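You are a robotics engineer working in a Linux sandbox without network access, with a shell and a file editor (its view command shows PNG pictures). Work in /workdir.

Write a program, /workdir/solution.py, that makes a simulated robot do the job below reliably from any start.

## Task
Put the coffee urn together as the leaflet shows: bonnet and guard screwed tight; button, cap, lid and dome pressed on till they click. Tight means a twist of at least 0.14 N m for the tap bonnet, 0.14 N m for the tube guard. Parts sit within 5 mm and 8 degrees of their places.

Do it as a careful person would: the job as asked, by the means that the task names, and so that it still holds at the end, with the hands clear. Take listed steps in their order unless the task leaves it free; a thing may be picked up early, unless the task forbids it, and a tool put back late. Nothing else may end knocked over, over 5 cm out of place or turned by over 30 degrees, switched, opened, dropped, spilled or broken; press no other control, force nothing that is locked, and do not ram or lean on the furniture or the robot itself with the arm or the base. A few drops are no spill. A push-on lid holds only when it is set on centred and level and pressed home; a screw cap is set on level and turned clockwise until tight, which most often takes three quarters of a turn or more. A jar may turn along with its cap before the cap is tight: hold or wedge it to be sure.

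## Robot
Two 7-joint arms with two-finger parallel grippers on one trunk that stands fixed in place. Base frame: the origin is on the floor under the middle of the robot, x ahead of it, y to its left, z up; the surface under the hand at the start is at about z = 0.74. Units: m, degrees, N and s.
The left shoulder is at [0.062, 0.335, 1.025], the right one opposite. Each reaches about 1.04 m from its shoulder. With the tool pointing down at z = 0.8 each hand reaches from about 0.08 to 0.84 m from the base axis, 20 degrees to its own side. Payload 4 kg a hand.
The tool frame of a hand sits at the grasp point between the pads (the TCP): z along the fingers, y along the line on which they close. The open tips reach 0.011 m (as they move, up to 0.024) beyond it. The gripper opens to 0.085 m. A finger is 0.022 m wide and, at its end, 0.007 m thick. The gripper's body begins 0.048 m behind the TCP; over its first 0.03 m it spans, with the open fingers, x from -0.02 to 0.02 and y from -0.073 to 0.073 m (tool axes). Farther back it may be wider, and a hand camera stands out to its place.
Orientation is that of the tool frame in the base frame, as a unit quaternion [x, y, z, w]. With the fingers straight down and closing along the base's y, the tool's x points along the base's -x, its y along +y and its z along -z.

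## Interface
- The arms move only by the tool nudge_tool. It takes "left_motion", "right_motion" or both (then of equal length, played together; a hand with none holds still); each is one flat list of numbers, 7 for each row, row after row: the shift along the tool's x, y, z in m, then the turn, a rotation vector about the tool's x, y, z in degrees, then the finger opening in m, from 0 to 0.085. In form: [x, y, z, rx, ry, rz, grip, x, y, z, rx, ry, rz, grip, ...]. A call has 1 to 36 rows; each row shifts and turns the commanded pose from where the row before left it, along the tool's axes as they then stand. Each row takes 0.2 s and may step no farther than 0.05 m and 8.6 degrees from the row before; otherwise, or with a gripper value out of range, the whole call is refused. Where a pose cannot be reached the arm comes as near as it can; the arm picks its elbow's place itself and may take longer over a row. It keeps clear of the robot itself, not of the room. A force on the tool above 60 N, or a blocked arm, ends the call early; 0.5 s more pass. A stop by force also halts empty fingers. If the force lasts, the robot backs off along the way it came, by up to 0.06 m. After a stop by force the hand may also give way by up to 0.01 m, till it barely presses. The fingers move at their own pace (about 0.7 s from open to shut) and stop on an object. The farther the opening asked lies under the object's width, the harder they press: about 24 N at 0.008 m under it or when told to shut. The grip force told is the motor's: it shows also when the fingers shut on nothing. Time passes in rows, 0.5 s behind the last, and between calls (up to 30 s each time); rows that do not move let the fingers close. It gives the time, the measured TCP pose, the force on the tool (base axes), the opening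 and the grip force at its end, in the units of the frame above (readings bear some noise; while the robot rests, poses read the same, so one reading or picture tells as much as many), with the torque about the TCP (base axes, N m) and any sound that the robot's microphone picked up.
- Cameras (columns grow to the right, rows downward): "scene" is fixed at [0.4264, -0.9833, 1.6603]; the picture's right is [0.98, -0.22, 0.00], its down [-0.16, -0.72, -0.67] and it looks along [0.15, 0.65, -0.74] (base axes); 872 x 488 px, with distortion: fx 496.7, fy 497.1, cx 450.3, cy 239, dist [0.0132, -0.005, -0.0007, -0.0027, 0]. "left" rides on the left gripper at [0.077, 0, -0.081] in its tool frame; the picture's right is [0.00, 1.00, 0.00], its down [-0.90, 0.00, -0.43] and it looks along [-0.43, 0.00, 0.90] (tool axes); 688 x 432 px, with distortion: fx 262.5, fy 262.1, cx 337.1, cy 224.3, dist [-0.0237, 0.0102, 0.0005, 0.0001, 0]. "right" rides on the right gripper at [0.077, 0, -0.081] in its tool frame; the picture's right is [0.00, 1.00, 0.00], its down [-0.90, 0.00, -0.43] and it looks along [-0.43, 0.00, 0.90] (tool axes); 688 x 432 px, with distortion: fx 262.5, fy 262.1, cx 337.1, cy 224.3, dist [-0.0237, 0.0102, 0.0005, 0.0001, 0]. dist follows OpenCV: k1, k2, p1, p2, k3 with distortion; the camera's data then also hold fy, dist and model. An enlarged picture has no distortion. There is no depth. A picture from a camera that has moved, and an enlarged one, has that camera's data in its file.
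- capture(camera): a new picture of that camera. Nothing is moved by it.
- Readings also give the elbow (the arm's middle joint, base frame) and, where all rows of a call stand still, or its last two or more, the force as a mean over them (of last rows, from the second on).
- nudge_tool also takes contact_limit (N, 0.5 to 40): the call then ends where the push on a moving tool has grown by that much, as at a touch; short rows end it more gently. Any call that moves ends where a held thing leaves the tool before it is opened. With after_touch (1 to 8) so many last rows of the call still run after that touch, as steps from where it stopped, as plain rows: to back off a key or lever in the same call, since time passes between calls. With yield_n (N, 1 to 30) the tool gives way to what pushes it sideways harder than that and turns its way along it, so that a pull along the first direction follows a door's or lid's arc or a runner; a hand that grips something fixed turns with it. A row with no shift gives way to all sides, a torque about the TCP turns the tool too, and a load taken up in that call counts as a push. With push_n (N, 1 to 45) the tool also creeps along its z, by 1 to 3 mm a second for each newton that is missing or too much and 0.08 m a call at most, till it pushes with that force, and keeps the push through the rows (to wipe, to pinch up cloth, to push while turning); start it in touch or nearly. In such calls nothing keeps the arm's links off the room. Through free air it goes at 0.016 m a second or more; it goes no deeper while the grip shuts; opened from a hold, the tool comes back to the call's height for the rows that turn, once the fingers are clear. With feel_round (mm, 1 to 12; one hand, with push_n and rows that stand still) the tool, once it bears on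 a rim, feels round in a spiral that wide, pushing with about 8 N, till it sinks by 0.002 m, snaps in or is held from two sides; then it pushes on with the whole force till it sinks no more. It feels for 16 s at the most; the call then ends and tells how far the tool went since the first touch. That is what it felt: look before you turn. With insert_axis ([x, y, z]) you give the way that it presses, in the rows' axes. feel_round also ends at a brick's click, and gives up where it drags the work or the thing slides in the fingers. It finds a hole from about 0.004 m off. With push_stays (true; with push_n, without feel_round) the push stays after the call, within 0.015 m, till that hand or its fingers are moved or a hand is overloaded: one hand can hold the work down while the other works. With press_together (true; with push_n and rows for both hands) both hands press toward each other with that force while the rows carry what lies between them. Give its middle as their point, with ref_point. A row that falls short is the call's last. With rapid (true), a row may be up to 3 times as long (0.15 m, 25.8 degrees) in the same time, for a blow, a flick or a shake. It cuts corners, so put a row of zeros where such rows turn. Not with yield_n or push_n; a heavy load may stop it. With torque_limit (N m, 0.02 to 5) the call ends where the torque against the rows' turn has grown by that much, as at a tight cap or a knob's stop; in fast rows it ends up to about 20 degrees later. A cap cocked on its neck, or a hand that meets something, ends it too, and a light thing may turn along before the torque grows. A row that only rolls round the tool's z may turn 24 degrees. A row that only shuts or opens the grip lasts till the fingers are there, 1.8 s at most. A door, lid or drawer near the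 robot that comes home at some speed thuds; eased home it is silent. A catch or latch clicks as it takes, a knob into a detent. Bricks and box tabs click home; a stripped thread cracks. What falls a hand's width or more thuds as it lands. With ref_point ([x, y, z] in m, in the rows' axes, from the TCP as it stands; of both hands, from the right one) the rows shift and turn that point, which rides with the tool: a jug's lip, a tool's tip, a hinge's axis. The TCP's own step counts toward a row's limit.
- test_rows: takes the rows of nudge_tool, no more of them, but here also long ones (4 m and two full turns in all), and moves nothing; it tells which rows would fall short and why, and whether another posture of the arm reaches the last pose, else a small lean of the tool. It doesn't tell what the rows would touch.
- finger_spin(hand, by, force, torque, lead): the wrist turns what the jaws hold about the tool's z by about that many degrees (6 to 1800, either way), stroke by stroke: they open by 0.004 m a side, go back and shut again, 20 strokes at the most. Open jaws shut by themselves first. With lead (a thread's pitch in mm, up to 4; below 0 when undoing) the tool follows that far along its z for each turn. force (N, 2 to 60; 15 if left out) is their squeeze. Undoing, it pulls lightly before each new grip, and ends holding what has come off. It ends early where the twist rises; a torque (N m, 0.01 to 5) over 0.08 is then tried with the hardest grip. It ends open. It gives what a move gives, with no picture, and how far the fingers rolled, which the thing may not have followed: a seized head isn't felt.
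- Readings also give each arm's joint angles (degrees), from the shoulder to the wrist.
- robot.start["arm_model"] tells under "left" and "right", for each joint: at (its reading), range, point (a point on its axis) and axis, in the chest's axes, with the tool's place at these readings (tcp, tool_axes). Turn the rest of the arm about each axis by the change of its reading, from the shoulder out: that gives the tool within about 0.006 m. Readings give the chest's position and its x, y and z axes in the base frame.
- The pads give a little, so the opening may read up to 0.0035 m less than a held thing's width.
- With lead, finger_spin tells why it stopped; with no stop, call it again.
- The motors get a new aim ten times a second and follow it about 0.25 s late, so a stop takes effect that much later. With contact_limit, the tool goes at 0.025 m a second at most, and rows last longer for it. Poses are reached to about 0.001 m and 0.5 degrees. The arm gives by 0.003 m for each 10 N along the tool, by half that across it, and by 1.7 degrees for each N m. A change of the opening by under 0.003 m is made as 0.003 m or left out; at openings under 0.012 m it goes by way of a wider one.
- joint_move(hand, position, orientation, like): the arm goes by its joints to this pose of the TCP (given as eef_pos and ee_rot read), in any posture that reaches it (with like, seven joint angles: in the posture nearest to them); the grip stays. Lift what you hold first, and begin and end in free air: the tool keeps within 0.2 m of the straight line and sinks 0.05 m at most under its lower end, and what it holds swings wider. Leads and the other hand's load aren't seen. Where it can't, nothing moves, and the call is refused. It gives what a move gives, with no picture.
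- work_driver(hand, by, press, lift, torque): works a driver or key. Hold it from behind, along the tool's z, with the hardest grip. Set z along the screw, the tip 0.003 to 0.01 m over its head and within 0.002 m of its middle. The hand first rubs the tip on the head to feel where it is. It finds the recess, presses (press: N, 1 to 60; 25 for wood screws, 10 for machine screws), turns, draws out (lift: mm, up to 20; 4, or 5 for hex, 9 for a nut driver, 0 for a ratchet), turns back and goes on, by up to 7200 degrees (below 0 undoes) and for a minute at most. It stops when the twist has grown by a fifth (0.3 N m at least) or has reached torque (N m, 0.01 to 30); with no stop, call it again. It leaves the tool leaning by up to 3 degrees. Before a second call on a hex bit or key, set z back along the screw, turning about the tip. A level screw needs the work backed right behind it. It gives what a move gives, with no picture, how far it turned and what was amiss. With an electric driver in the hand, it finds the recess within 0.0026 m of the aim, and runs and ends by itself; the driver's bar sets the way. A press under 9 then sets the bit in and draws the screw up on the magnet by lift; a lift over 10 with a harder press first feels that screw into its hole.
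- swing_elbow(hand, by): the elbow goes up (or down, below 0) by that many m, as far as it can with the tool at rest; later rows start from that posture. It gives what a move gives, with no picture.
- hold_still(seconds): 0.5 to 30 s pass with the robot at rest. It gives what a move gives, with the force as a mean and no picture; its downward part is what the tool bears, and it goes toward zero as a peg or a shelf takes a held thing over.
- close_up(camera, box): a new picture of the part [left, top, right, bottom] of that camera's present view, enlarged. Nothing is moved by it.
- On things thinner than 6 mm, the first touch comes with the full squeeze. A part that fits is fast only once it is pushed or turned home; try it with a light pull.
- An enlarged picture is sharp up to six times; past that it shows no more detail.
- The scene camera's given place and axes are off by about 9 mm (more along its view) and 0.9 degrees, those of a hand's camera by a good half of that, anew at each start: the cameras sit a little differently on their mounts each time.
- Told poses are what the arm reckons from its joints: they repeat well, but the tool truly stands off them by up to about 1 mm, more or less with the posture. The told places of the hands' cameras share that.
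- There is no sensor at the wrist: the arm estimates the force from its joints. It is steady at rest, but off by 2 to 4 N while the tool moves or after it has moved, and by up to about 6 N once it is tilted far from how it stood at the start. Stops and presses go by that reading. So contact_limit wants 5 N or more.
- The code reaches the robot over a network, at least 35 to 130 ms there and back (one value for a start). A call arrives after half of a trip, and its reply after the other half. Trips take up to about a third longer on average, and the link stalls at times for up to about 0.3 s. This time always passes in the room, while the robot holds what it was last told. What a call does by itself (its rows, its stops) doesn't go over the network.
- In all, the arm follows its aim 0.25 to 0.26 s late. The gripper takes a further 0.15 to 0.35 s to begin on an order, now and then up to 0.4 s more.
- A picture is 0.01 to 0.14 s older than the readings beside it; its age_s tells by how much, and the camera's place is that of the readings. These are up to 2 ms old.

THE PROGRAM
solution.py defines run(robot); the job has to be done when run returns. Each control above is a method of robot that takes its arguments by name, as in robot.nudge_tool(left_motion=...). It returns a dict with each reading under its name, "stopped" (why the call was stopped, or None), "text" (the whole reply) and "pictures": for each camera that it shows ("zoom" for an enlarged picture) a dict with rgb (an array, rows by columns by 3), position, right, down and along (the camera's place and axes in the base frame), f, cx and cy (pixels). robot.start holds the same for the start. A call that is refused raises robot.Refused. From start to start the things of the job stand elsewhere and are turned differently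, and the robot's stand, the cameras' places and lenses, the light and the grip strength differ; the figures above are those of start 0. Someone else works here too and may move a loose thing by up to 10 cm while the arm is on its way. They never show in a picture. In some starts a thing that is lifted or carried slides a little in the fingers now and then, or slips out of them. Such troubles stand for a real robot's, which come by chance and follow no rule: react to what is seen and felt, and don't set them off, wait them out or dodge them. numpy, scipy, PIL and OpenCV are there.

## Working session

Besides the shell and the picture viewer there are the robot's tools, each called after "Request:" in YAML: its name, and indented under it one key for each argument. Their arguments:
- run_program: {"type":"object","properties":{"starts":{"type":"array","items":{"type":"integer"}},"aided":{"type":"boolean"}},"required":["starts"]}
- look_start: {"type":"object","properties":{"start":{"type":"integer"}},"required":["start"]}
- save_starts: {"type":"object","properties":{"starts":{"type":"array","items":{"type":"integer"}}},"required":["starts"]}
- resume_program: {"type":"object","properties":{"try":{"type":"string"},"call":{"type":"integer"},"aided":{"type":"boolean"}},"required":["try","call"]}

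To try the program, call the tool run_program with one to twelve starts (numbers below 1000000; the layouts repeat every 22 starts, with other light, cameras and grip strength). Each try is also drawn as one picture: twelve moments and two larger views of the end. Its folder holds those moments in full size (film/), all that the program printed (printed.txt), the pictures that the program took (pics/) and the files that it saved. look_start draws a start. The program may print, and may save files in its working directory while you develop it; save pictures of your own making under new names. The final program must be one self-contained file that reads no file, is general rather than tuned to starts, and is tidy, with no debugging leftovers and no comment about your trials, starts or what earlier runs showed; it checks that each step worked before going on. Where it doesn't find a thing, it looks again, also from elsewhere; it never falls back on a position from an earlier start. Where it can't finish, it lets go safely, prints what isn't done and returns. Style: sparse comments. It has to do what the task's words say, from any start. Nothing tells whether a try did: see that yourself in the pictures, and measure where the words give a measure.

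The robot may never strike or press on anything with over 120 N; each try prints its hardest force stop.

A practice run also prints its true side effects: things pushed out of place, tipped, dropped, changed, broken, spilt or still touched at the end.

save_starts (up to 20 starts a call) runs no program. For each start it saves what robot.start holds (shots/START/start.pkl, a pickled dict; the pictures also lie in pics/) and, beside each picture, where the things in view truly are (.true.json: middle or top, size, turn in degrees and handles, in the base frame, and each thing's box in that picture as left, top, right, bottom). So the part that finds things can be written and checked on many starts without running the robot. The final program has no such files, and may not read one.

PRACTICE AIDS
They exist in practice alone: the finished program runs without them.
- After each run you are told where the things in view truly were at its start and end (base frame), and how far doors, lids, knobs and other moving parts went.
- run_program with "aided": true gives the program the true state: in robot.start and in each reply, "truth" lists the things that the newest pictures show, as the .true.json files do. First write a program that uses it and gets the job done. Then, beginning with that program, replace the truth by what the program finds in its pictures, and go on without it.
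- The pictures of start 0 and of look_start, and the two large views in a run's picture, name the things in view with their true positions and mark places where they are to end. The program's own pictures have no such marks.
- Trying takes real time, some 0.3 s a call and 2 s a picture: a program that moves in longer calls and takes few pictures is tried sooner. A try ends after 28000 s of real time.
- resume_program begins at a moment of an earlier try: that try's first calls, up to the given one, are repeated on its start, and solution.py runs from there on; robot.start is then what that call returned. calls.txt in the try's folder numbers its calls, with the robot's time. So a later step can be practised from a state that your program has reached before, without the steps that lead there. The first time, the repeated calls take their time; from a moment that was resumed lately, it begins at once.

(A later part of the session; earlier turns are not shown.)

```bash
cd /workdir && cat src/c_vision.py
```

```text
# ---------------------------------------------------------------- vision

# Centre and spread of log(R/G), log(B/G) and log(G), each relative to the table's.
COLOURS = {
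    'table': [(0, 0, -0.2), (0.05, 0.07, 0.9)],
    'steel': [(0.18, 0.14, 0.2), (0.055, 0.15, 0.9)],
    'black': [(0.16, 0.14, -1.7), (0.14, 0.22, 1.0)],
    'paper': [(0.2, 0.04, 0.3), (0.07, 0.13, 0.7)],
    'red': [(1.2, 0.05, -0.7), (0.55, 0.25, 1.2)],
    'orange': [(0.58, -0.8, -0.1), (0.09, 0.45, 0.8)],
    'gold': [(0.36, -1.1, -0.4), (0.1, 0.6, 1.3)],
    'wood': [(0.37, -0.22, -0.2), (0.08, 0.14, 0.8)],
    'blue': [(-0.03, 0.2, 0), (0.07, 0.08, 0.7)],
}
SLIDE, SPIN = np.eye(6)[:2], np.eye(6)[5:]
SHADE = {name: index for index, name in enumerate(COLOURS)}


class View:
    """A picture from a hand's camera, or the prospect of one when rgb is None."""

    def __init__(self, arm, lens, position, axes, opening, rgb=None):
        self.arm, self.rgb, self.told = arm, rgb, (lens['position'], lens['axes'])
        self.f, self.middle, self.size = lens['f'], np.array([lens['cx'], lens['cy']]) - 0.5, lens['size']
        self.remount()
        self.open = np.zeros(self.size[::-1], np.uint8)
        self.open[4:-4, 4:-4] = 1
        margin = 1.2 * MM if arm.calibrated else 7 * MM
        for low, high in hand_boxes(opening)[:14]:
            self.cover(position + grid(*zip(low - margin, high + margin)) @ axes.T)

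    def remount(self):
        position, axes = self.told
        self.eye, self.axes = position + axes @ self.arm.mount[:3], axes @ turn(self.arm.mount[3:])

    def project(self, points):
        seen = (points - self.eye) @ self.axes
        return self.f * seen[..., :2] / np.maximum(seen[..., 2:], 0.005) + self.middle

    def cover(self, points):
        corners = np.int32(np.clip(self.project(points), -20000, 20000))
        cv2.fillConvexPoly(self.open, cv2.convexHull(corners), 0)

    def pixels(self, points):
        spots = np.clip(self.project(points) + 0.5, 0, np.array(self.size) - 1).astype(np.int32)
        return spots[..., 1], spots[..., 0]

    def scale(self, point):
        """Metres per pixel."""
        return max((point - self.eye) @ self.axes[:, 2], 0.03) / self.f

    @cached_property
    def shades(self):
        """For each of the colours, how well each pixel matches it."""
        light = np.log(cv2.GaussianBlur(self.rgb.astype(np.float32), (0, 0), 0.7) + 4)
        hue = np.dstack([light[..., 0] - light[..., 1], light[..., 2] - light[..., 1], light[..., 1]])
        green = (hue[..., 0] < -0.05) & (hue[..., 1] < -0.1) & (hue[..., 2] > 4)
        hue -= np.median(hue[green], 0) if green.mean() > 0.02 else np.float32([-0.14, -0.23, 5])
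        misfit = [np.maximum.reduce([np.abs(channel - m) / s for channel, m, s in zip(cv2.split(hue), *colour)])
                  for colour in COLOURS.values()]
        return np.exp(-2 * np.maximum(np.array(misfit) - 0.8, 0) ** 2).astype(np.float16)

    @cached_property
    def slopes(self):
        lab = cv2.cvtColor(self.rgb.astype(np.float32) / 255, cv2.COLOR_RGB2Lab) * np.float32([1, 1.5, 1.5])
        lab = cv2.GaussianBlur(lab, (0, 0), 0.9)
        return cv2.Sobel(lab, -1, 1, 0) / 8, cv2.Sobel(lab, -1, 0, 1) / 8

    @cached_property
    def grain(self):
        """The direction of edges, as doubled angles, whatever their strength."""
        x, y = self.slopes
        xx, xy, yy = (x * x).sum(2), (x * y).sum(2), (y * y).sum(2)
        return cv2.GaussianBlur(np.dstack([xx - yy, 2 * xy]) / (xx + yy + 2)[..., None], (0, 0), 1.3)

    def outline(self, things, others=(), spacing=5):
        """The visible edge points of things, their image normals, and the share that is visible."""
        step = spacing * self.scale(things[0].centre)
        points, tangents, own = [], [], 0
        for thing in things:
            p, t = thing.outline(self.eye, step)
            keep = np.ones(len(p), bool)
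            for other in things:
                if other is not thing:
                    keep &= ~other.hides(p + unit(self.eye - p) * MM, self.eye)
            points.append(p[keep])
            tangents.append(t[keep])
        points, tangents = np.vstack(points), np.vstack(tangents)
        keep = self.open[self.pixels(points)] > 0
        sight = unit(things[0].centre - self.eye)
        for other in others:
            if norm(np.cross(other.centre - self.eye, sight)) < other.extent + things[0].extent:
                keep &= ~other.hides(points + unit(self.eye - points) * MM, self.eye)
        points, tangents = points[keep], tangents[keep]
        along = unit(self.project(points + tangents * 1e-4) - self.project(points))
        return points, along[:, ::-1] * [1, -1], keep.mean()

    def edges(self, spots, normals, window):
        """The offset to the likeliest edge along each normal, in pixels, and its weight."""
        steps = np.arange(-window - 0.5, window + 0.6, 0.5)
        line = np.float32(spots[:, None] + normals[:, None] * steps[:, None])
        x, y = (cv2.remap(s, line, None, cv2.INTER_CUBIC, borderMode=cv2.BORDER_REPLICATE) for s in self.slopes)
        nx, ny = normals[:, None, :1], normals[:, None, 1:]
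        across, along = norm(x * nx + y * ny), norm(x * ny - y * nx)[:, 1:-1]
        before, peak, after = across[:, :-2], across[:, 1:-1], across[:, 2:]
        merit = (peak > before) * (peak >= after) * (peak > 2 * along) * (peak > 0.6) * peak / (peak + 3)
        best = np.arange(len(spots)), (merit * np.exp(-(steps[1:-1] / window) ** 2)).argmax(1)
        before, peak, after = before[best], peak[best], after[best]
        offset = steps[1:-1][best[1]] + 0.25 * (before - after) / np.minimum(before - 2 * peak + after, -1e-9)
        return np.where(merit[best] > 0, offset, 0), (merit[best] > 0) * peak / (peak + 1.5)

    def likely_shifts(self, points, normals, reach, count):
        """Image shifts, within reach, that lay an outline on edges of the right direction; and how well."""
        radius = max(2, int(reach / self.scale(points.mean(0))))
        steps = np.arange(-radius, radius + 1, 1 + radius // 35)
        shifts, thin = grid(steps, steps), slice(None, None, 1 + len(points) // 200)
        nx, ny = normals[thin].T
        grain = cv2.remap(self.grain, np.float32(self.project(points[thin]) + shifts[:, None]), None, cv2.INTER_LINEAR)
        score = np.float32((grain[..., 0] * (nx * nx - ny * ny) + grain[..., 1] * 2 * nx * ny).mean(1))
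        peaks = np.flatnonzero(score == cv2.dilate(score.reshape(len(steps), -1), np.ones((5, 5))).ravel())
        return shifts[peaks[np.argsort(-score[peaks])[:count]]], score.max()

    def pull(self, points, normals):
        """How far each point's image moves along its normal per metre that the point moves."""
        seen = (points - self.eye) @ self.axes
        inward = -(normals * seen[:, :2]).sum(1) / seen[:, 2]
        return np.c_[normals, inward] @ self.axes.T * self.f / seen[:, 2:]


def robust_solve(slopes, offsets, weights, drift, tolerance):
    """A step, in units of each unknown's prior spread, that outliers do not sway."""
    step, w = np.zeros(len(drift)), weights
    for _ in range(6):
        step = np.linalg.solve(slopes.T @ (slopes * w[:, None]) + np.eye(len(drift)), slopes.T @ (offsets * w) - drift)
        w = weights / (1 + ((offsets - slopes @ step) / tolerance) ** 2)
    return step


def fit(view, things, freedom, others=(), reach=0.0, pivot=None):
    """Copies of things, moved together onto the picture's edges, and the quality of that fit.

    Each row of freedom is a shift and a turn about the pivot, as large as its expected spread.
    """
    freedom, pivot = np.array(freedom, float), things[0].centre if pivot is None else pivot
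    points, normals, _ = view.outline(things, others)
    if len(points) < 12:
        return things, 0.0
    size = view.scale(things[0].centre)
    tolerance = 0.5 + 0.15 * MM / size

    def moved(amount):
        motion = amount @ freedom
        return [thing.turned(pivot, motion[3:], motion[:3]) for thing in things]

    def slopes(p, n):
        pull = view.pull(p, n)
        return np.c_[pull, np.cross(p - pivot, pull)] @ freedom.T

    starts = [np.zeros(len(freedom))]
    for shift in view.likely_shifts(points, normals, reach, 3)[0] if reach else ():
        weights = np.full(len(points), 20 / len(points))
        starts.append(robust_solve(slopes(points, normals), normals @ shift, weights, starts[0], 10))
    best = things, 0.0
    for amount in starts:
        for window in (5, 4, 3, 2, 2):
            p, n, _ = view.outline(moved(amount), others)
            if len(p) < max(12, len(points) / 3):
                break
            offsets, weights = view.edges(view.project(p), n, window)
            quality = (weights * np.exp(-(offsets / (1.5 * tolerance)) ** 2)).mean()
            weights = weights * 20 / len(p) / tolerance ** 2
            amount = amount + robust_solve(slopes(p, n), offsets, weights, amount, tolerance)
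        else:
            if quality > best[1] + 0.01:
                best = moved(amount), quality
    return best


def support(view, thing, quality, others):
    """A fit's quality, weighed by how much of an outline it has to show for it."""
    return (quality - 0.2) * np.sqrt(len(view.outline([thing], others)[0]))


def best_fit(view, guesses, freedom, others, reach, pivot=None):
    """The best fit that any of the ten likeliest guesses at one thing leads to."""
    def promise(guess):
        points, normals, _ = view.outline([guess], others)
        return view.likely_shifts(points, normals, reach, 1)[1] if len(points) > 11 else -1

    fits = [fit(view, [guess], freedom, others, reach, pivot) for guess in sorted(guesses, key=promise)[-10:]]
    return max(((thing, quality) for (thing,), quality in fits), key=lambda result: support(view, *result, others))


def calibrate(arms, views, things):
    """Adjusts the cameras' mounts and the things' places so that all views agree."""
    spread = np.r_[np.tile([4 * MM] * 3 + [0.008] * 3, len(arms)), [10 * MM] * 2 * len(things)]
    drift = np.zeros(len(spread))
    for window in (None, None, 3, 2.5, 2, 2):
        slopes, offsets, weights = [], [], []
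        for view, (index, thing) in product(views, enumerate(things)):
            if not view.open[view.pixels(thing.centre)]:
                continue
            points, normals, share = view.outline([thing], spacing=3)
            if share < 0.7 or len(points) < 12:
                continue
            if window:
                offset, weight = view.edges(view.project(points), normals, window)
            else:
                reach = 0.005 if drift.any() else 0.013
                offset, weight = normals @ view.likely_shifts(points, normals, reach, 1)[0][0], np.ones(len(points))
            pull, slope = view.pull(points, normals), np.zeros((len(points), len(spread)))
            camera, own = 6 * arms.index(view.arm), 6 * len(arms) + 2 * index
            slope[:, camera:camera + 3] = -pull @ view.axes
            slope[:, camera + 3:camera + 6] = -np.cross(points - view.eye, pull) @ view.axes
            slope[:, own:own + 2] = pull[:, :2]
            slopes.append(slope * spread)
            offsets.append(offset)
            weights.append(weight * 12 / len(points))
        if not slopes:
            raise Setback('the parts are not to be seen')
        step = robust_solve(np.vstack(slopes), np.concatenate(offsets), np.concatenate(weights), drift,
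                            0.6 if window else 1.5)
        drift += step
        change = step * spread
        for arm, motion in zip(arms, change[:6 * len(arms)].reshape(-1, 6)):
            arm.mount, arm.calibrated = arm.mount + motion, True
        for thing, motion in zip(things, change[6 * len(arms):].reshape(-1, 2)):
            thing.base = thing.base + np.r_[motion, 0]
        for view in views:
            view.remount()


def colour_match(views, points, colour):
    """The mean match to a colour of each set of points, over the views that show them."""
    total, count = 0, 3.0
    for view in views:
        rows, columns = view.pixels(points)
        shown = view.open[rows, columns]
        total = total + (view.shades[SHADE[colour], rows, columns] * shown).sum(-1, dtype=np.float32)
        count = count + shown.sum(-1)
    return total / count


def likeness(view, shape, axis, bases):
    """How much the picture looks like the shape, alone on the table, at each base; and if it is in view."""
    axes = axes_along(axis)
    toward = unit(view.eye - bases - axis * shape.height / 2)
    points, normals = (v @ axes.T for v in shape.surface(90))
    facing = toward @ normals.T
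    weight = np.maximum(facing, 0)
    if shape.colour == 'steel':
        weight *= np.where(2 * facing * normals[:, 2] > toward[:, 2:], 1, 0.15)  # else it mirrors the table
    rows, columns = view.pixels(bases[:, None] + points)
    shown = weight * view.open[rows, columns]
    inside = (shown * view.shades[SHADE[shape.colour], rows, columns]).sum(1) / (shown.sum(1) + 1e-6)
    visible = shown.sum(1) > 0.7 * weight.sum(1)
    points, normals = (v @ axes.T for v in shape.halo(2 * MM + 1.5 * view.scale(bases.mean(0))))
    rows, columns = view.pixels(bases[:, None] + points)
    shown = np.exp(-(toward @ normals.T / 0.25) ** 2) * view.open[rows, columns]
    around = np.maximum(view.shades[0, rows, columns], 0.4 * (1 - view.shades[SHADE[shape.colour], rows, columns]))
    return inside * ((shown * around).sum(1) / (shown.sum(1) + 1e-6)) ** 2, visible


def edge_match(views, thing, slack):
    """The mean match of a thing's outline to the edges near it, over the views that show it."""
    scores = []
    for view in views:
        if view.open[view.pixels(thing.centre)]:
            points, normals, share = view.outline([thing], spacing=3)
            if share > 0.6 and len(points) > 11:
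                scores.append(max(0, view.likely_shifts(points, normals, slack, 1)[1]))
    return sum(scores) / (len(scores) + 0.5)


def scan(views, shape, leans, area, slack, known=(), lift=0.0):
    """The best guesses at where the shape stands (raised by lift) or lies in an area, as (score, thing)."""
    step = np.clip(shape.radius / 5, 3 * MM, 6 * MM)
    xs, ys = np.arange(area[0], area[1], step), np.arange(area[2], area[3], step)
    cells = grid(xs, ys, [TABLE])
    anchor = shape.surface(60)[0][:, 2].mean()

    def widened(values, by):
        kernel = np.ones((2 * int(by / step + 0.5) + 1,) * 2, np.uint8)
        return cv2.dilate(np.float32(values).reshape(len(xs), -1), kernel).ravel()

    vacant = np.all([thing.distance(cells + UP * 3 * MM) > shape.radius / 2 for thing in known], 0)
    guesses = []
    for lean in leans:
        centres = cells + UP * (shape.rest(lean) + anchor * np.cos(np.radians(lean)) + lift * (lean == 0))
        hint = widened(colour_match(views, centres[:, None], shape.colour), slack + shape.radius / 2) * vacant
        seeds = np.argsort(-hint)[:min(4000, (hint > 0.08).sum())]
        for yaw in range(0, 360, 15 if shape.height > 0.04 else 30) if 0 < lean < 180 else (0,):
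            axis = leaning(yaw, lean)
            bases, total, count = centres - axis * anchor, 0, np.full(len(cells), 0.7)
            for view in views:
                some = seeds[view.open[view.pixels(centres[seeds])] > 0]
                if len(some):
                    score, shown = np.zeros(len(cells)), np.zeros(len(cells), bool)
                    score[some], shown[some] = likeness(view, shape, axis, bases[some])
                    total = total + (0.7 * widened(score * shown, slack) + 0.3 * score) * shown
                    count += shown
            score = total / count
            for _ in range(4):
                best = score.argmax()
                guesses.append((score[best], Thing(shape, bases[best], axis)))
                score[norm(cells - cells[best]) < shape.radius + 0.015] = 0
    guesses = sorted(guesses, key=lambda guess: -guess[0])[:8 + 8 * len(leans)]
    guesses = [(score * edge_match(views, thing, slack + step), thing) for score, thing in guesses if score > 0.05]
    return sorted(guesses, key=lambda guess: -guess[0])


def find_table(views):
    """The table's top as (near, far, right, left)."""
    xs, ys = np.arange(0.2, 1.3, 0.005), np.arange(-1.1, 0.9, 0.005)
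    cells = np.c_[grid(xs, ys), np.full(len(xs) * len(ys), TABLE)]
    green = np.uint8(colour_match(views, cells[:, None], 'table') > 0.2).reshape(len(xs), -1)
    _, labels, sizes, _ = cv2.connectedComponentsWithStats(cv2.morphologyEx(green, cv2.MORPH_OPEN, np.ones((7, 7))))
    if len(sizes) < 2:
        raise Setback('the table is not in view')
    top = cells[labels.ravel() == 1 + sizes[1:, cv2.CC_STAT_AREA].argmax()]
    return np.percentile(top[:, :2], [0.5, 99.5], axis=0).T.ravel()


def find_urn(views, area, inside):
    """The urn's foot, from its black base, the colour inside it and its rim."""
    feet = grid(np.arange(area[0] + 0.06, area[1] - 0.06, 0.005), np.arange(area[2], area[3], 0.005), [TABLE])
    ring = heading(np.arange(0, 360, 15.0))
    dark = (colour_match(views, feet[:, None] + ring[::3] * 0.065 + UP * 0.02, 'black')
            * colour_match(views, feet[:, None] + ring[::3] * 0.055 + UP * 0.205, inside))
    keep = np.argsort(-dark)[:3000]
    feet, score, count = feet[keep], 0, 20.0
    for view in views:
        rim = feet[:, None] + ring * 0.07 + UP * 0.205
        along = unit(view.project(rim + np.cross(UP, ring) * 1e-4) - view.project(rim))
        rows, columns = view.pixels(rim)
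        grain, shown = cv2.GaussianBlur(view.grain, (0, 0), 4)[rows, columns], view.open[rows, columns]
        match = grain[..., 0] * (along[..., 1] ** 2 - along[..., 0] ** 2) - grain[..., 1] * 2 * along.prod(-1)
        score, count = score + (match * shown).sum(1), count + shown.sum(1)
    score = score / count * np.sqrt(dark[keep])
    if score.max() < 0.08:
        raise Setback('the urn is not to be seen')
    return feet[score.argmax()]


def tap_bearing(views, foot, tops):
    """The bearing of the tap, from the handles, the pipe and the topmost thing at each site on the pipe."""
    yaws = np.arange(0.0, 360)
    ahead, side = heading(yaws)[:, None], heading(yaws + 90)[:, None]
    pad = grid([-0.013, 0, 0.013], [-0.097, -0.085, 0.085, 0.097])
    score = colour_match(views, foot + ahead * pad[:, :1] + side * pad[:, 1:] + UP * 0.168, 'black')
    score += colour_match(views, foot + ahead * np.linspace(0.13, 0.18, 8)[:, None] + UP * 0.087, 'steel')
    for site, top in tops.items():
        ring = heading(np.arange(0, 360, 60.0)) * 0.005 + UP * (top.base[2] - TABLE + top.shape.height - 0.006)
        score += colour_match(views, foot + ahead * SITES[site] + ring, top.shape.colour)

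    def edges(out):
        things = [Thing(top.shape, foot + out * SITES[site] + UP * (top.base[2] - TABLE)) for site, top in tops.items()]
        return sum(edge_match(views, thing, 0.009) for thing in [*things, Thing(PIPE, foot + out * 0.07 + UP * 0.087, out)])

    return yaws[(score * np.repeat([edges(out) for out in heading(yaws[::4] + 1.5)], 4)).argmax()]


def find_leaflet(views, area):
    """The leaflet, from paper just inside its face's edges and table just outside them."""
    across, up = np.linspace(-1, 1, 7) * (Leaflet.WIDTH / 2 - 0.012), np.linspace(0.01, 0.2, 5)
    face = np.array([(z * Leaflet.SLOPE, y, z) for y in across for z in up if z < 0.02 or abs(y) > 0.19])
    beside = np.array([(-0.012, y, 0) for y in across] + [(0.012, y, 0) for y in across[[0, -1]] * 1.12] * 2)
    best = 0, None
    feet = grid(np.arange(area[0] + 0.2, area[1] - 0.12, 0.012), np.arange(area[2], area[3], 0.012), [TABLE])
    feet = feet[colour_match(views, feet[:, None] + face[face[:, 1] == 0] + [0.02, 0, 0.035], 'paper') > 0.15]
    for yaw in range(-60, 61, 4) if len(feet) else ():
        axes = turn(UP * np.radians(yaw))
        score = (colour_match(views, feet[:, None] + face @ axes.T, 'paper')
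                 * colour_match(views, feet[:, None] + beside @ axes.T, 'table'))
        if score.max() > best[0]:
            best = score.max(), Leaflet(feet[score.argmax()], yaw)
    if not best[0]:
        raise Setback('the leaflet is not to be seen')
    return best[1]
```

```bash
cd /workdir && cat src/d_arm.py src/e_plan.py
```

```text
# ---------------------------------------------------------------- the arms

class Arm:
    """One arm with its camera. pose is measured and aim is commanded; load is a held part in the tool frame."""

    def __init__(self, robot, side):
        self.robot, self.side, self.sign = robot, side, 1 if side == 'left' else -1
        self.shoulder = np.array([0.062, 0.335 * self.sign, 1.025])
        self.park = np.array([0.43, 0.375 * self.sign - 0.045, 1.12, 0, 0])
        self.mount, self.calibrated = np.zeros(6), False
        self.opening, self.part, self.load, self.clicked = 0.085, None, None, False
        self.read(robot.start)
        self.aim, self.aim_axes = self.pose, self.axes
        self.lens = self.lens_of(robot.capture(camera=side)['pictures'][side])
        self.lens.update(position=(self.lens['position'] - self.position) @ self.axes,
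                         axes=self.axes.T @ self.lens['axes'])

    def call(self, control, **arguments):
        reply = getattr(self.robot, control)(**arguments)
        self.read(reply)
        self.clicked |= re.search(r'heard:.*(snap|click)', reply['text']) is not None
        return reply

    def read(self, reply):
        self.position, self.force, self.torque, self.elbow, self.width, self.joints = (
            np.array(reply[f'{self.side}_{name}'])
            for name in ('eef_pos', 'wrist_force', 'torque', 'elbow', 'gripper_width', 'joint angles'))
        self.axes = Rotation.from_quat(reply[f'{self.side}_ee_rot']).as_matrix()
        wound = bearing(self.position - self.shoulder) - self.sign * self.joints[6]
        yaw = wound + wrap(bearing(self.axes[:, 1]) + 90 - wound)
        self.pose = np.r_[self.position, yaw, np.degrees(np.arctan2(self.axes[2, 0], -self.axes[2, 2]))]

    def high_elbow(self, wrists):
        span, along = norm(wrists - self.shoulder)[..., None], unit(wrists - self.shoulder)
        out = np.minimum((span ** 2 + UPPER_ARM ** 2 - FOREARM ** 2) / (2 * span), UPPER_ARM)
        return self.shoulder + along * out + unit(UP - along * along[..., 2:]) * np.sqrt(UPPER_ARM ** 2 - out ** 2)

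    def strain(self, poses):
        """How near each pose is to the arm's limits: up to 0 is easy, 1 is at the limit."""
        _, side, along = np.moveaxis(frames(poses), -1, 0)
        wrists = poses[..., :3] - along * WRIST
        forearm, azimuth = unit(wrists - self.high_elbow(wrists)), bearing(wrists - self.shoulder)
        hinge = unit(np.cross(along, forearm))
        bend = np.degrees(np.arccos((forearm * along).sum(-1)))
        twist = np.degrees(np.arctan2((np.cross(side, hinge) * along).sum(-1), (side * hinge).sum(-1)))
        twist = poses[..., 3] - azimuth + wrap(twist - poses[..., 3] + azimuth)
        span, out = norm(wrists - self.shoulder), norm((wrists - self.shoulder)[..., :2])
        return np.maximum.reduce([(span - 0.66) / 0.058, (0.37 - out) / 0.1, (bend - 95) / 13, (45 - bend) / 25,
                                  (np.abs(twist) - 110) / 40, (np.abs(azimuth) - 60) / 30])

    def follow(self, poses, **options):
        """Moves the aim through the poses; tells whether nothing stopped it."""
        for first in range(0, len(poses), 36):
            path = np.vstack([self.aim, poses[first:first + 36]])
            axes = np.concatenate([[self.aim_axes], frames(path[1:])])
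            shifts = np.einsum('ni,nij->nj', np.diff(path[:, :3], axis=0), axes[:-1])
            turns = Rotation.from_matrix(axes[:-1].transpose(0, 2, 1) @ axes[1:]).as_rotvec(degrees=True)
            rows = np.c_[shifts, turns, np.full(len(shifts), self.opening)].ravel().tolist()
            stopped = self.call('nudge_tool', **{f'{self.side}_motion': rows}, **options)['stopped']
            if stopped and 'contact_limit' not in options:
                self.aim, self.aim_axes = self.pose, self.axes
                return False
            if stopped:
                path = np.vstack([np.linspace(a, b, 20) for a, b in zip(path, path[1:])])
                path = path[[norm((path - self.pose) * [1, 1, 1, 0.003, 0.003]).argmin()]]
            self.aim, self.aim_axes = path[-1], frames(path[-1])
            if stopped:
                return False
        return True

    def go(self, pose, step=0.02, **options):
        return self.follow(between(self.aim, pose, step, 7), **options)

    def reaim(self):
        """In free air the tool stands at its aim, so a gap between them is an error of bookkeeping."""
        if norm(self.aim[:3] - self.position) > 2 * MM or np.abs(self.aim_axes - self.axes).max() > 0.012:
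            self.aim, self.aim_axes = self.pose, self.axes

    def settle(self, pose, within=0.4 * MM):
        """Goes exactly to a pose close by. The arm ignores tiny steps, so each trim comes with a hop."""
        point = self.load.base if self.load else UP * FINGERTIP
        if norm(pose - self.aim) > 1e-6:
            self.follow(np.vstack([between(self.aim, shifted(pose, UP * GAP), 0.012, 7), pose]))
        for _ in range(4):
            miss = pose[:3] + frames(pose) @ point - self.position - self.axes @ point
            if norm(miss * [1, 1, 0.4]) < within:
                return
            self.aim = shifted(self.aim, -miss * (0.6 if norm(miss) < 1.2 * MM else 1))
            self.follow(np.vstack([between(self.aim, shifted(pose, UP * GAP), 0.012, 7), pose]))
        if norm(miss) > 2 * MM:
            raise Setback(f'the {self.side} hand falls short of its place')

    def rise(self, by, step=0.012, **options):
        return self.go(shifted(self.aim, UP * by), step, **options)

    def sink(self, by, step=0.002, force=6):
        """Feels its way down; tells whether it got there untouched."""
        return by <= 0 or self.rise(-by, step, contact_limit=force)

    def grip(self, opening):
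        self.opening = float(np.clip(opening, 0, 0.085))
        self.call('nudge_tool', **{f'{self.side}_motion': [0] * 6 + [self.opening]})

    def lift_elbow(self):
        sag = float(self.high_elbow(self.position - self.axes[:, 2] * WRIST)[2] - self.elbow[2])
        if sag > 0.015:
            with suppress(self.robot.Refused):
                self.call('swing_elbow', hand=self.side, by=min(sag + 0.02, 0.3))

    def untangle(self):
        """With the second joint bent backward, the first works against its stop; high up, this swaps them round."""
        if self.joints[1] < 0 and self.position[2] > TABLE + 0.3:
            like = np.r_[wrap(self.joints[:3] * [1, -1, 1] + [180, 0, 180]), self.joints[3:]]
            with suppress(self.robot.Refused):
                self.call('joint_move', hand=self.side, position=self.position.tolist(), like=like.tolist(),
                          orientation=Rotation.from_matrix(self.axes).as_quat().tolist())
                self.aim, self.aim_axes = self.pose, self.axes

    @property
    def holding(self):
        return self.width > self.opening + 2 * MM

    def hold(self, thing):
        self.load = Thing(thing.shape, (thing.base - self.position) @ self.axes, thing.axis @ self.axes)

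    def carried(self, pose=None):
        position, axes = (self.position, self.axes) if pose is None else (pose[:3], frames(pose))
        return Thing(self.load.shape, position + axes @ self.load.base, axes @ self.load.axis)

    def placing(self, place, yaws):
        """The poses, one for each yaw, that bring the load to a thing's place."""
        yaws, pitch = np.atleast_1d(yaws), np.degrees(np.arctan2(self.load.axis[0], -self.load.axis[2]))
        poses = np.c_[np.zeros((len(yaws), 3)), yaws, wrap(pitch - stance(place, yaws))]
        poses[:, :3] = place.base - frames(poses) @ self.load.base
        return poses

    @staticmethod
    def lens_of(picture):
        axes = Rotation.from_matrix(np.array([picture[k] for k in ('right', 'down', 'along')]).T).as_matrix()
        return dict(position=np.array(picture['position']), axes=axes, size=picture['rgb'].shape[1::-1],
                    f=picture['f'], cx=picture['cx'], cy=picture['cy'])

    def prospect(self, pose):
        axes = frames(pose)
        lens = dict(self.lens, position=pose[:3] + axes @ self.lens['position'], axes=axes @ self.lens['axes'])
        return View(self, lens, pose[:3], axes, self.width)

    def bearings(self, thing):
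        """The hand's yaws that suit a grip on the thing."""
        azimuth = bearing(thing.centre - self.shoulder)
        along = wrap(bearing(thing.axis) + np.array([0, 180]) - azimuth)
        return azimuth + (along if thing.lies else np.arange(-150, 151, 15))

    def photograph(self, things=(), margin=0.012):
        """A picture, enlarged to the things if there are any."""
        middle = half = size = np.array(self.lens['size']) / 2
        if things:
            view = self.prospect(self.pose)
            spots = view.project(np.vstack([thing.hull() for thing in things]))
            need = np.ptp(spots, axis=0) / 2 + margin / view.scale(things[0].centre)
            half = size * np.clip((need / size).max(), 1 / 6, 1)
            middle = np.clip((spots.min(0) + spots.max(0)) / 2, half, 2 * size - half)
        box = np.clip(np.r_[middle - half, middle + half], 0, np.tile(2 * size, 2))
        picture = self.robot.close_up(camera=self.side, box=box.tolist())['pictures']['zoom']
        return View(self, self.lens_of(picture), self.position, self.axes, self.width, picture['rgb'])


# ---------------------------------------------------------------- planning

class Bench:
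    """What is known of the table and the things on it, and the moves that this leaves open."""

    def __init__(self, robot):
        self.arms, self.parts = [Arm(robot, 'left'), Arm(robot, 'right')], parts_list()
        self.area = np.array([0.3, 1.0, -0.7, 0.48])
        self.foot = self.yaw = self.leaflet = self.holder = None
        self.mounts, self.trim = {name: Thing(shape, UP * TABLE) for name, shape in MOUNTS.items()}, []
        self.random = np.random.default_rng(1)

    def site(self, name, height=TABLE):
        return np.r_[(self.foot + heading(self.yaw) * SITES[name])[:2], height]

    def berth(self, part, height):
        return Thing(part.shape, self.site(part.site, height))

    def set_urn(self, foot, yaw):
        self.foot, self.yaw = np.r_[foot[:2], TABLE], yaw
        ahead = heading(yaw)
        self.mounts = {name: Thing(shape, self.site(name)) for name, shape in MOUNTS.items()}
        self.trim = [Thing(PIPE, self.foot + ahead * 0.07 + UP * 0.087, ahead),
                     *(Thing(HANDLE, self.foot + heading(yaw + side) * 0.08) for side in (-90, 90))]
        for part in self.parts:
            if part.fitted:
                part.base, part.axis = self.site(part.site, part.base[2]), UP

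    def stack(self, site):
        return [self.mounts[site]] + [part for part in self.parts if part.fitted and part.site == site]

    def solids(self, *without):
        things = [*self.mounts.values(), *self.trim] if self.foot is not None else []
        things += [self.holder] * (self.holder is not None) + [part for part in self.parts if part.base is not None]
        return [thing for thing in things if not any(thing is other for other in without)]

    def inset(self, points):
        """How far inside the table's edges each point lies."""
        x, y = points[..., 0], points[..., 1]
        return np.minimum.reduce([x - self.area[0], self.area[1] - x, y - self.area[2], self.area[3] - y])

    def clearance(self, arm, poses, opening, load=None, without=None):
        """For each pose, the gap that the hand and its load keep to everything else."""
        own = hand_points(round(float(opening), 3))
        margin = np.interp(-own[:, 2], [0, 0.06, 0.17], [0, 0.005, 0.015])
        if load:
            skin = load.base + load.shape.surface(200)[0] @ axes_along(load.axis).T
            own, margin = np.vstack([own, skin]), np.r_[margin, np.zeros(len(skin))]
        points = (np.float32(poses[:, None, :3]) + np.float32(own) @ np.float32(frames(poses)).mT).reshape(-1, 3)
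        x, y, z = points.T.copy()
        gaps = np.minimum.reduce([0.6 * (z - TABLE), self.area[1] - x, self.area[3] - y])
        other = self.arms[arm is self.arms[0]]
        for thing in filter(None, [*self.solids(without), self.leaflet,
                                   Thing(PARKED_HAND, other.park[:3] - UP * 0.03)]):
            (cx, cy, cz), reach = thing.centre.tolist(), float(thing.extent) + 0.04
            near = np.flatnonzero((np.abs(x - cx) < reach) & (np.abs(y - cy) < reach) & (z < cz + reach))
            gaps[near] = np.minimum(gaps[near], thing.distance(points[near]))
        return np.minimum((gaps.reshape(len(poses), len(own)) - margin).min(1), 0.04)

    def headroom(self, arm, poses):
        """The clearance in transit, which also keeps a load over the table and off the open urn."""
        gaps = self.clearance(arm, poses, max(arm.opening, arm.width), arm.load)
        if arm.load:
            centres = poses[:, :3] + frames(poses) @ arm.load.centre
            gaps = np.minimum(gaps, self.inset(centres) + 0.02)
            if arm.part.site != 'well':
                gaps = np.minimum(gaps, norm((centres - self.foot)[:, :2]) - 0.07)
        return gaps

    def route(self, arm, goal):
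        """Waypoints to the goal: the shortest free way through a random map of poses."""
        ends = np.array([arm.pose, goal])
        room, strain = self.headroom(arm, ends), max(1, arm.strain(ends).max() + 0.1)

        def free(poses):
            away = norm(poses[:, None, :3] - ends[:, :3])
            need = np.minimum((room - 0.0015 - 0.2 * np.abs(room) + 0.2 * np.maximum(away - 0.02, 0)).min(1), 0.023)
            return (arm.strain(poses) < strain) & (self.headroom(arm, poses) > need)

        if free(between(*ends, 0.012, 5)).all():
            return [goal]
        for count in (200, 600):
            nodes = ends[0] + self.random.uniform(0, 1, (count, 1)) * (ends[1] - ends[0])
            nodes += self.random.normal(0, 1, nodes.shape) * [0.09, 0.09, 0, 30, 12] * (count / 200) ** 0.4
            nodes[:, 2] = self.random.uniform(TABLE + 0.1, TABLE + 0.42, count)
            nodes = np.vstack([*(shifted(ends, UP * h) for h in (0.03, 0.06, 0.1, 0.16, 0.24)), nodes])
            nodes = np.vstack([ends, nodes[(np.abs(nodes[:, 4]) < 60) & free(nodes)]])
            apart = nodes[:, None] - nodes
            lengths, checked = np.hypot(norm(apart[..., :3]), norm(apart[..., 3:]) / 250) + 0.02, set()
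            for _ in range(count * 2):
                total, before = dijkstra(lengths, indices=1, return_predecessors=True)
                if np.isinf(total[0]):
                    break
                path = [0]
                while path[-1] != 1:
                    path.append(before[path[-1]])
                for a, b in set(zip(path, path[1:])) - checked:
                    if not free(between(nodes[a], nodes[b], 0.012, 5)).all():
                        lengths[a, b] = lengths[b, a] = 0
                        break
                    checked.add((a, b))
                else:
                    return nodes[path[1:]]
        raise Setback(f'the {arm.side} hand finds no free way')

    def descents(self, arm, poses, rise, opening, without=None):
        """The cost of coming down on each pose from this far above; infinite where that fails."""
        rise = np.broadcast_to(rise, len(poses))[:, None] * [0, 0, 1, 0, 0]
        strain = np.maximum(arm.strain(poses), arm.strain(poses + rise))
        gaps = np.where((strain < 1) & (poses[:, 4] > -52) & (poses[:, 4] < 64), 0.04, 0)
        for share in (0, 0.3, 0.65, 1):
            ok = gaps > 1.2 * MM
            gaps[ok] = np.minimum(gaps[ok], self.clearance(arm, (poses + rise * share)[ok], opening, without=without))
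        twist = poses[:, 3] - bearing(poses[:, :3] - arm.shoulder)
        cost = (np.where(poses[:, 4] > 0, poses[:, 4] / 35, poses[:, 4] / 25) ** 2 + (twist / 170) ** 2
                + 1.5 * np.maximum(strain, 0) ** 2 + 2 * np.exp(-gaps / 0.004)
                + (np.maximum(-arm.sign * poses[:, 1] - 0.05, 0) / 0.12) ** 2)
        return np.where(gaps > 1.2 * MM, cost, np.inf)

    def grasps(self, arm, part, thing, rise=None):
        """For each pitch of the part in the hand, the best (cost, pose) to grip it in the thing's place."""
        poses = grid([0], [0], [0], arm.bearings(thing), np.arange(-50, 61, 10))
        pitches = wrap(poses[:, 4] + 90 * np.round(stance(thing, poses[:, 3]) / 90))
        poses = part.gripping(thing, poses)
        rise = self.hover_height(thing, poses) if rise is None else rise
        costs = self.descents(arm, poses, rise, part.width + 0.012, part) + 3 * (np.abs(pitches) > 90)
        order = np.argsort(-costs)
        return {int(pitches[i]): (costs[i], poses[i]) for i in order if np.isfinite(costs[i])}

    @staticmethod
    def hover_height(thing, poses):
        tips = poses[..., 2] - FINGERTIP * np.cos(np.radians(poses[..., 4]))
        return np.maximum(thing.hull()[:, 2].max() + 0.025 - tips, 0.04)

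    def rests(self, part, lying):
        """Ways for the part to stand, or also to lie, at free places that are handy for the arms."""
        cells = grid(np.arange(*self.area[:2], 0.02), np.arange(*self.area[2:], 0.02), [TABLE + 0.01])
        room = self.inset(cells) - 0.02
        for thing in self.solids(part):
            room = np.minimum(room, norm((cells - thing.centre)[:, :2]) - thing.shape.radius
                              - thing.lies * thing.shape.height / 2)
        room = np.minimum(room, self.leaflet.distance(cells)) - max(part.shape.radius, part.shape.height / 3)
        spans = np.array([norm((cells - arm.shoulder)[:, :2]) for arm in self.arms])
        merit = np.minimum(room, 0.06) * 4 - np.abs(spans - 0.48).min(0) - 0.2 * spans.max(0)
        merit[room < 0.015] = -np.inf
        found = []
        while len(found) < 5 and np.isfinite(merit.max()):
            found.append(cells[merit.argmax()] - UP * 0.01)
            merit[norm(cells - found[-1]) < 0.1] = -np.inf
        poses = [(0, 0)] * part.stands + [(yaw, part.lying) for yaw in range(0, 360, 45) if lying and part.lying]
        return [resting(part.shape, spot, *pose) for spot in found for pose in poses]

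    def plan(self, part):
        """The first carry of the cheapest way to the urn: arm, grip pose, the place to set down and its pose."""
        places = [part, self.berth(part, part.release)]
        rises = [None, part.clear + 0.015 - part.release]
        options = []
        for relay in (False, True):
            places += self.rests(part, part.lean > 45) if relay else []
            options += [{(arm, pitch): option for arm in self.arms
                         for pitch, option in self.grasps(arm, part, place, (rises + [None])[min(i, 2)]).items()}
                        for i, place in enumerate(places) if i >= len(options)]
            costs, carries = np.zeros((len(places),) * 2), {}
            for (i, here), (j, there) in product(enumerate(options), repeat=2):
                common = [key for key in here if key in there]
                if common and i != j:
                    key = carries[i, j] = min(common, key=lambda k: here[k][0] + there[k][0])
                    costs[i, j] = 2 + here[key][0] + there[key][0] * (1.5 + there[key][0] if j == 1 else 1)
            total, before = dijkstra(costs.T, indices=1, return_predecessors=True)
            if total[0] < (np.inf if relay else 6):
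                stop, key = before[0], carries[0, before[0]]
                return key[0], options[0][key][1], places[stop] if stop > 1 else None, options[stop][key][1]
        part.lose(part.centre)
        raise Setback(f'no hand can bring the {part.name} to the urn')

    def lay_by(self, arm):
        """The easiest place on the table for the load as it is held, and the pose for it."""
        options = []
        for place in self.rests(arm.part, True):
            poses = arm.placing(place, arm.bearings(place))
            costs = self.descents(arm, poses, 0.04, arm.part.width + 0.010) + 3 * place.lies
            options.append((costs.min(), place, poses[costs.argmin()]))
        cost, place, pose = min(options, key=lambda option: option[0], default=(np.inf, None, None))
        if np.isinf(cost):
            raise Setback(f'there is no room to put the {arm.part.name} down')
        return place, pose

    def approach(self, arm, yaw):
        """The best pose, near this yaw, for the load to hang over its site."""
        part, twists = arm.part, np.arange(-90, 91, 7.5)
        poses, rise = arm.placing(self.berth(part, part.release), yaw + twists), part.clear + 0.015 - part.release
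        costs = self.descents(arm, poses, rise, part.width + 0.010) + np.abs(twists) / 400
        if np.isinf(costs.min()):
            raise Setback(f'the hand has no room to fit the {part.name}')
        return shifted(poses[costs.argmin()], UP * rise)

    def lowest(self, arm, part, yaw):
        """How low the load can be brought at its site with room left for the hand."""
        for height in np.arange(part.seat, part.release, 0.004):
            pose = arm.placing(self.berth(part, height), yaw)
            if self.clearance(arm, pose, part.width + 0.010)[0] > GAP:
                return height
        return part.release

    def sweep(self, part, start, end, tilt):
        """Poses that grip a part on its thread, from one yaw to another."""
        yaws = np.linspace(start, end, int(abs(end - start) / 7.51) + 2)
        return part.gripping(self.berth(part, part.seat + GAP), grid([0], [0], [0], yaws, [tilt]))

    def stroke(self, part):
        """The arm, first yaw, last yaw and tilt of the best clockwise stroke for screwing a part."""
        best = 0, None
        for arm, tilt in product(self.arms, range(0, 50, 5)):
            azimuth = bearing(part.base - arm.shoulder)
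            poses = self.sweep(part, azimuth + 142.5, azimuth - 142.5, tilt)
            costs = self.descents(arm, poses, 0.03, part.width + 0.012, part)
            for run in np.split(np.arange(len(poses)), np.flatnonzero(np.isinf(costs))):
                run = run[np.isfinite(costs[run])]
                if len(run) > 26:
                    run = run[np.convolve(costs[run], np.ones(26), 'valid').argmin():][:26]
                merit = len(run) / (1 + costs[run].mean()) if len(run) > 4 else 0
                if merit > best[0]:
                    best = merit, (arm, *poses[run[[0, -1]], 3], tilt)
        if not best[0]:
            raise Setback(f'no hand has room to turn the {part.name}')
        return best[1]

    def viewpoint(self, arm, things, poses, costs):
        """Of the poses, the free one that shows most of the things for its cost."""
        free = (arm.strain(poses) < 1) & (self.headroom(arm, poses) > 0.006)
        best, others = (-np.inf, None), self.solids(*things)
        for index in np.flatnonzero(free)[np.argsort(costs[free])][:40]:
            if 1 - costs[index] > best[0]:
                load = [arm.carried(poses[index])] if arm.load else []
                share = arm.prospect(poses[index]).outline(things, others + load, 3)[2]
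                best = max(best, (share - costs[index], poses[index]), key=lambda option: option[0])
        if best[1] is None:
            raise Setback(f'the {arm.side} hand finds no place to look from')
        return best[1]
```

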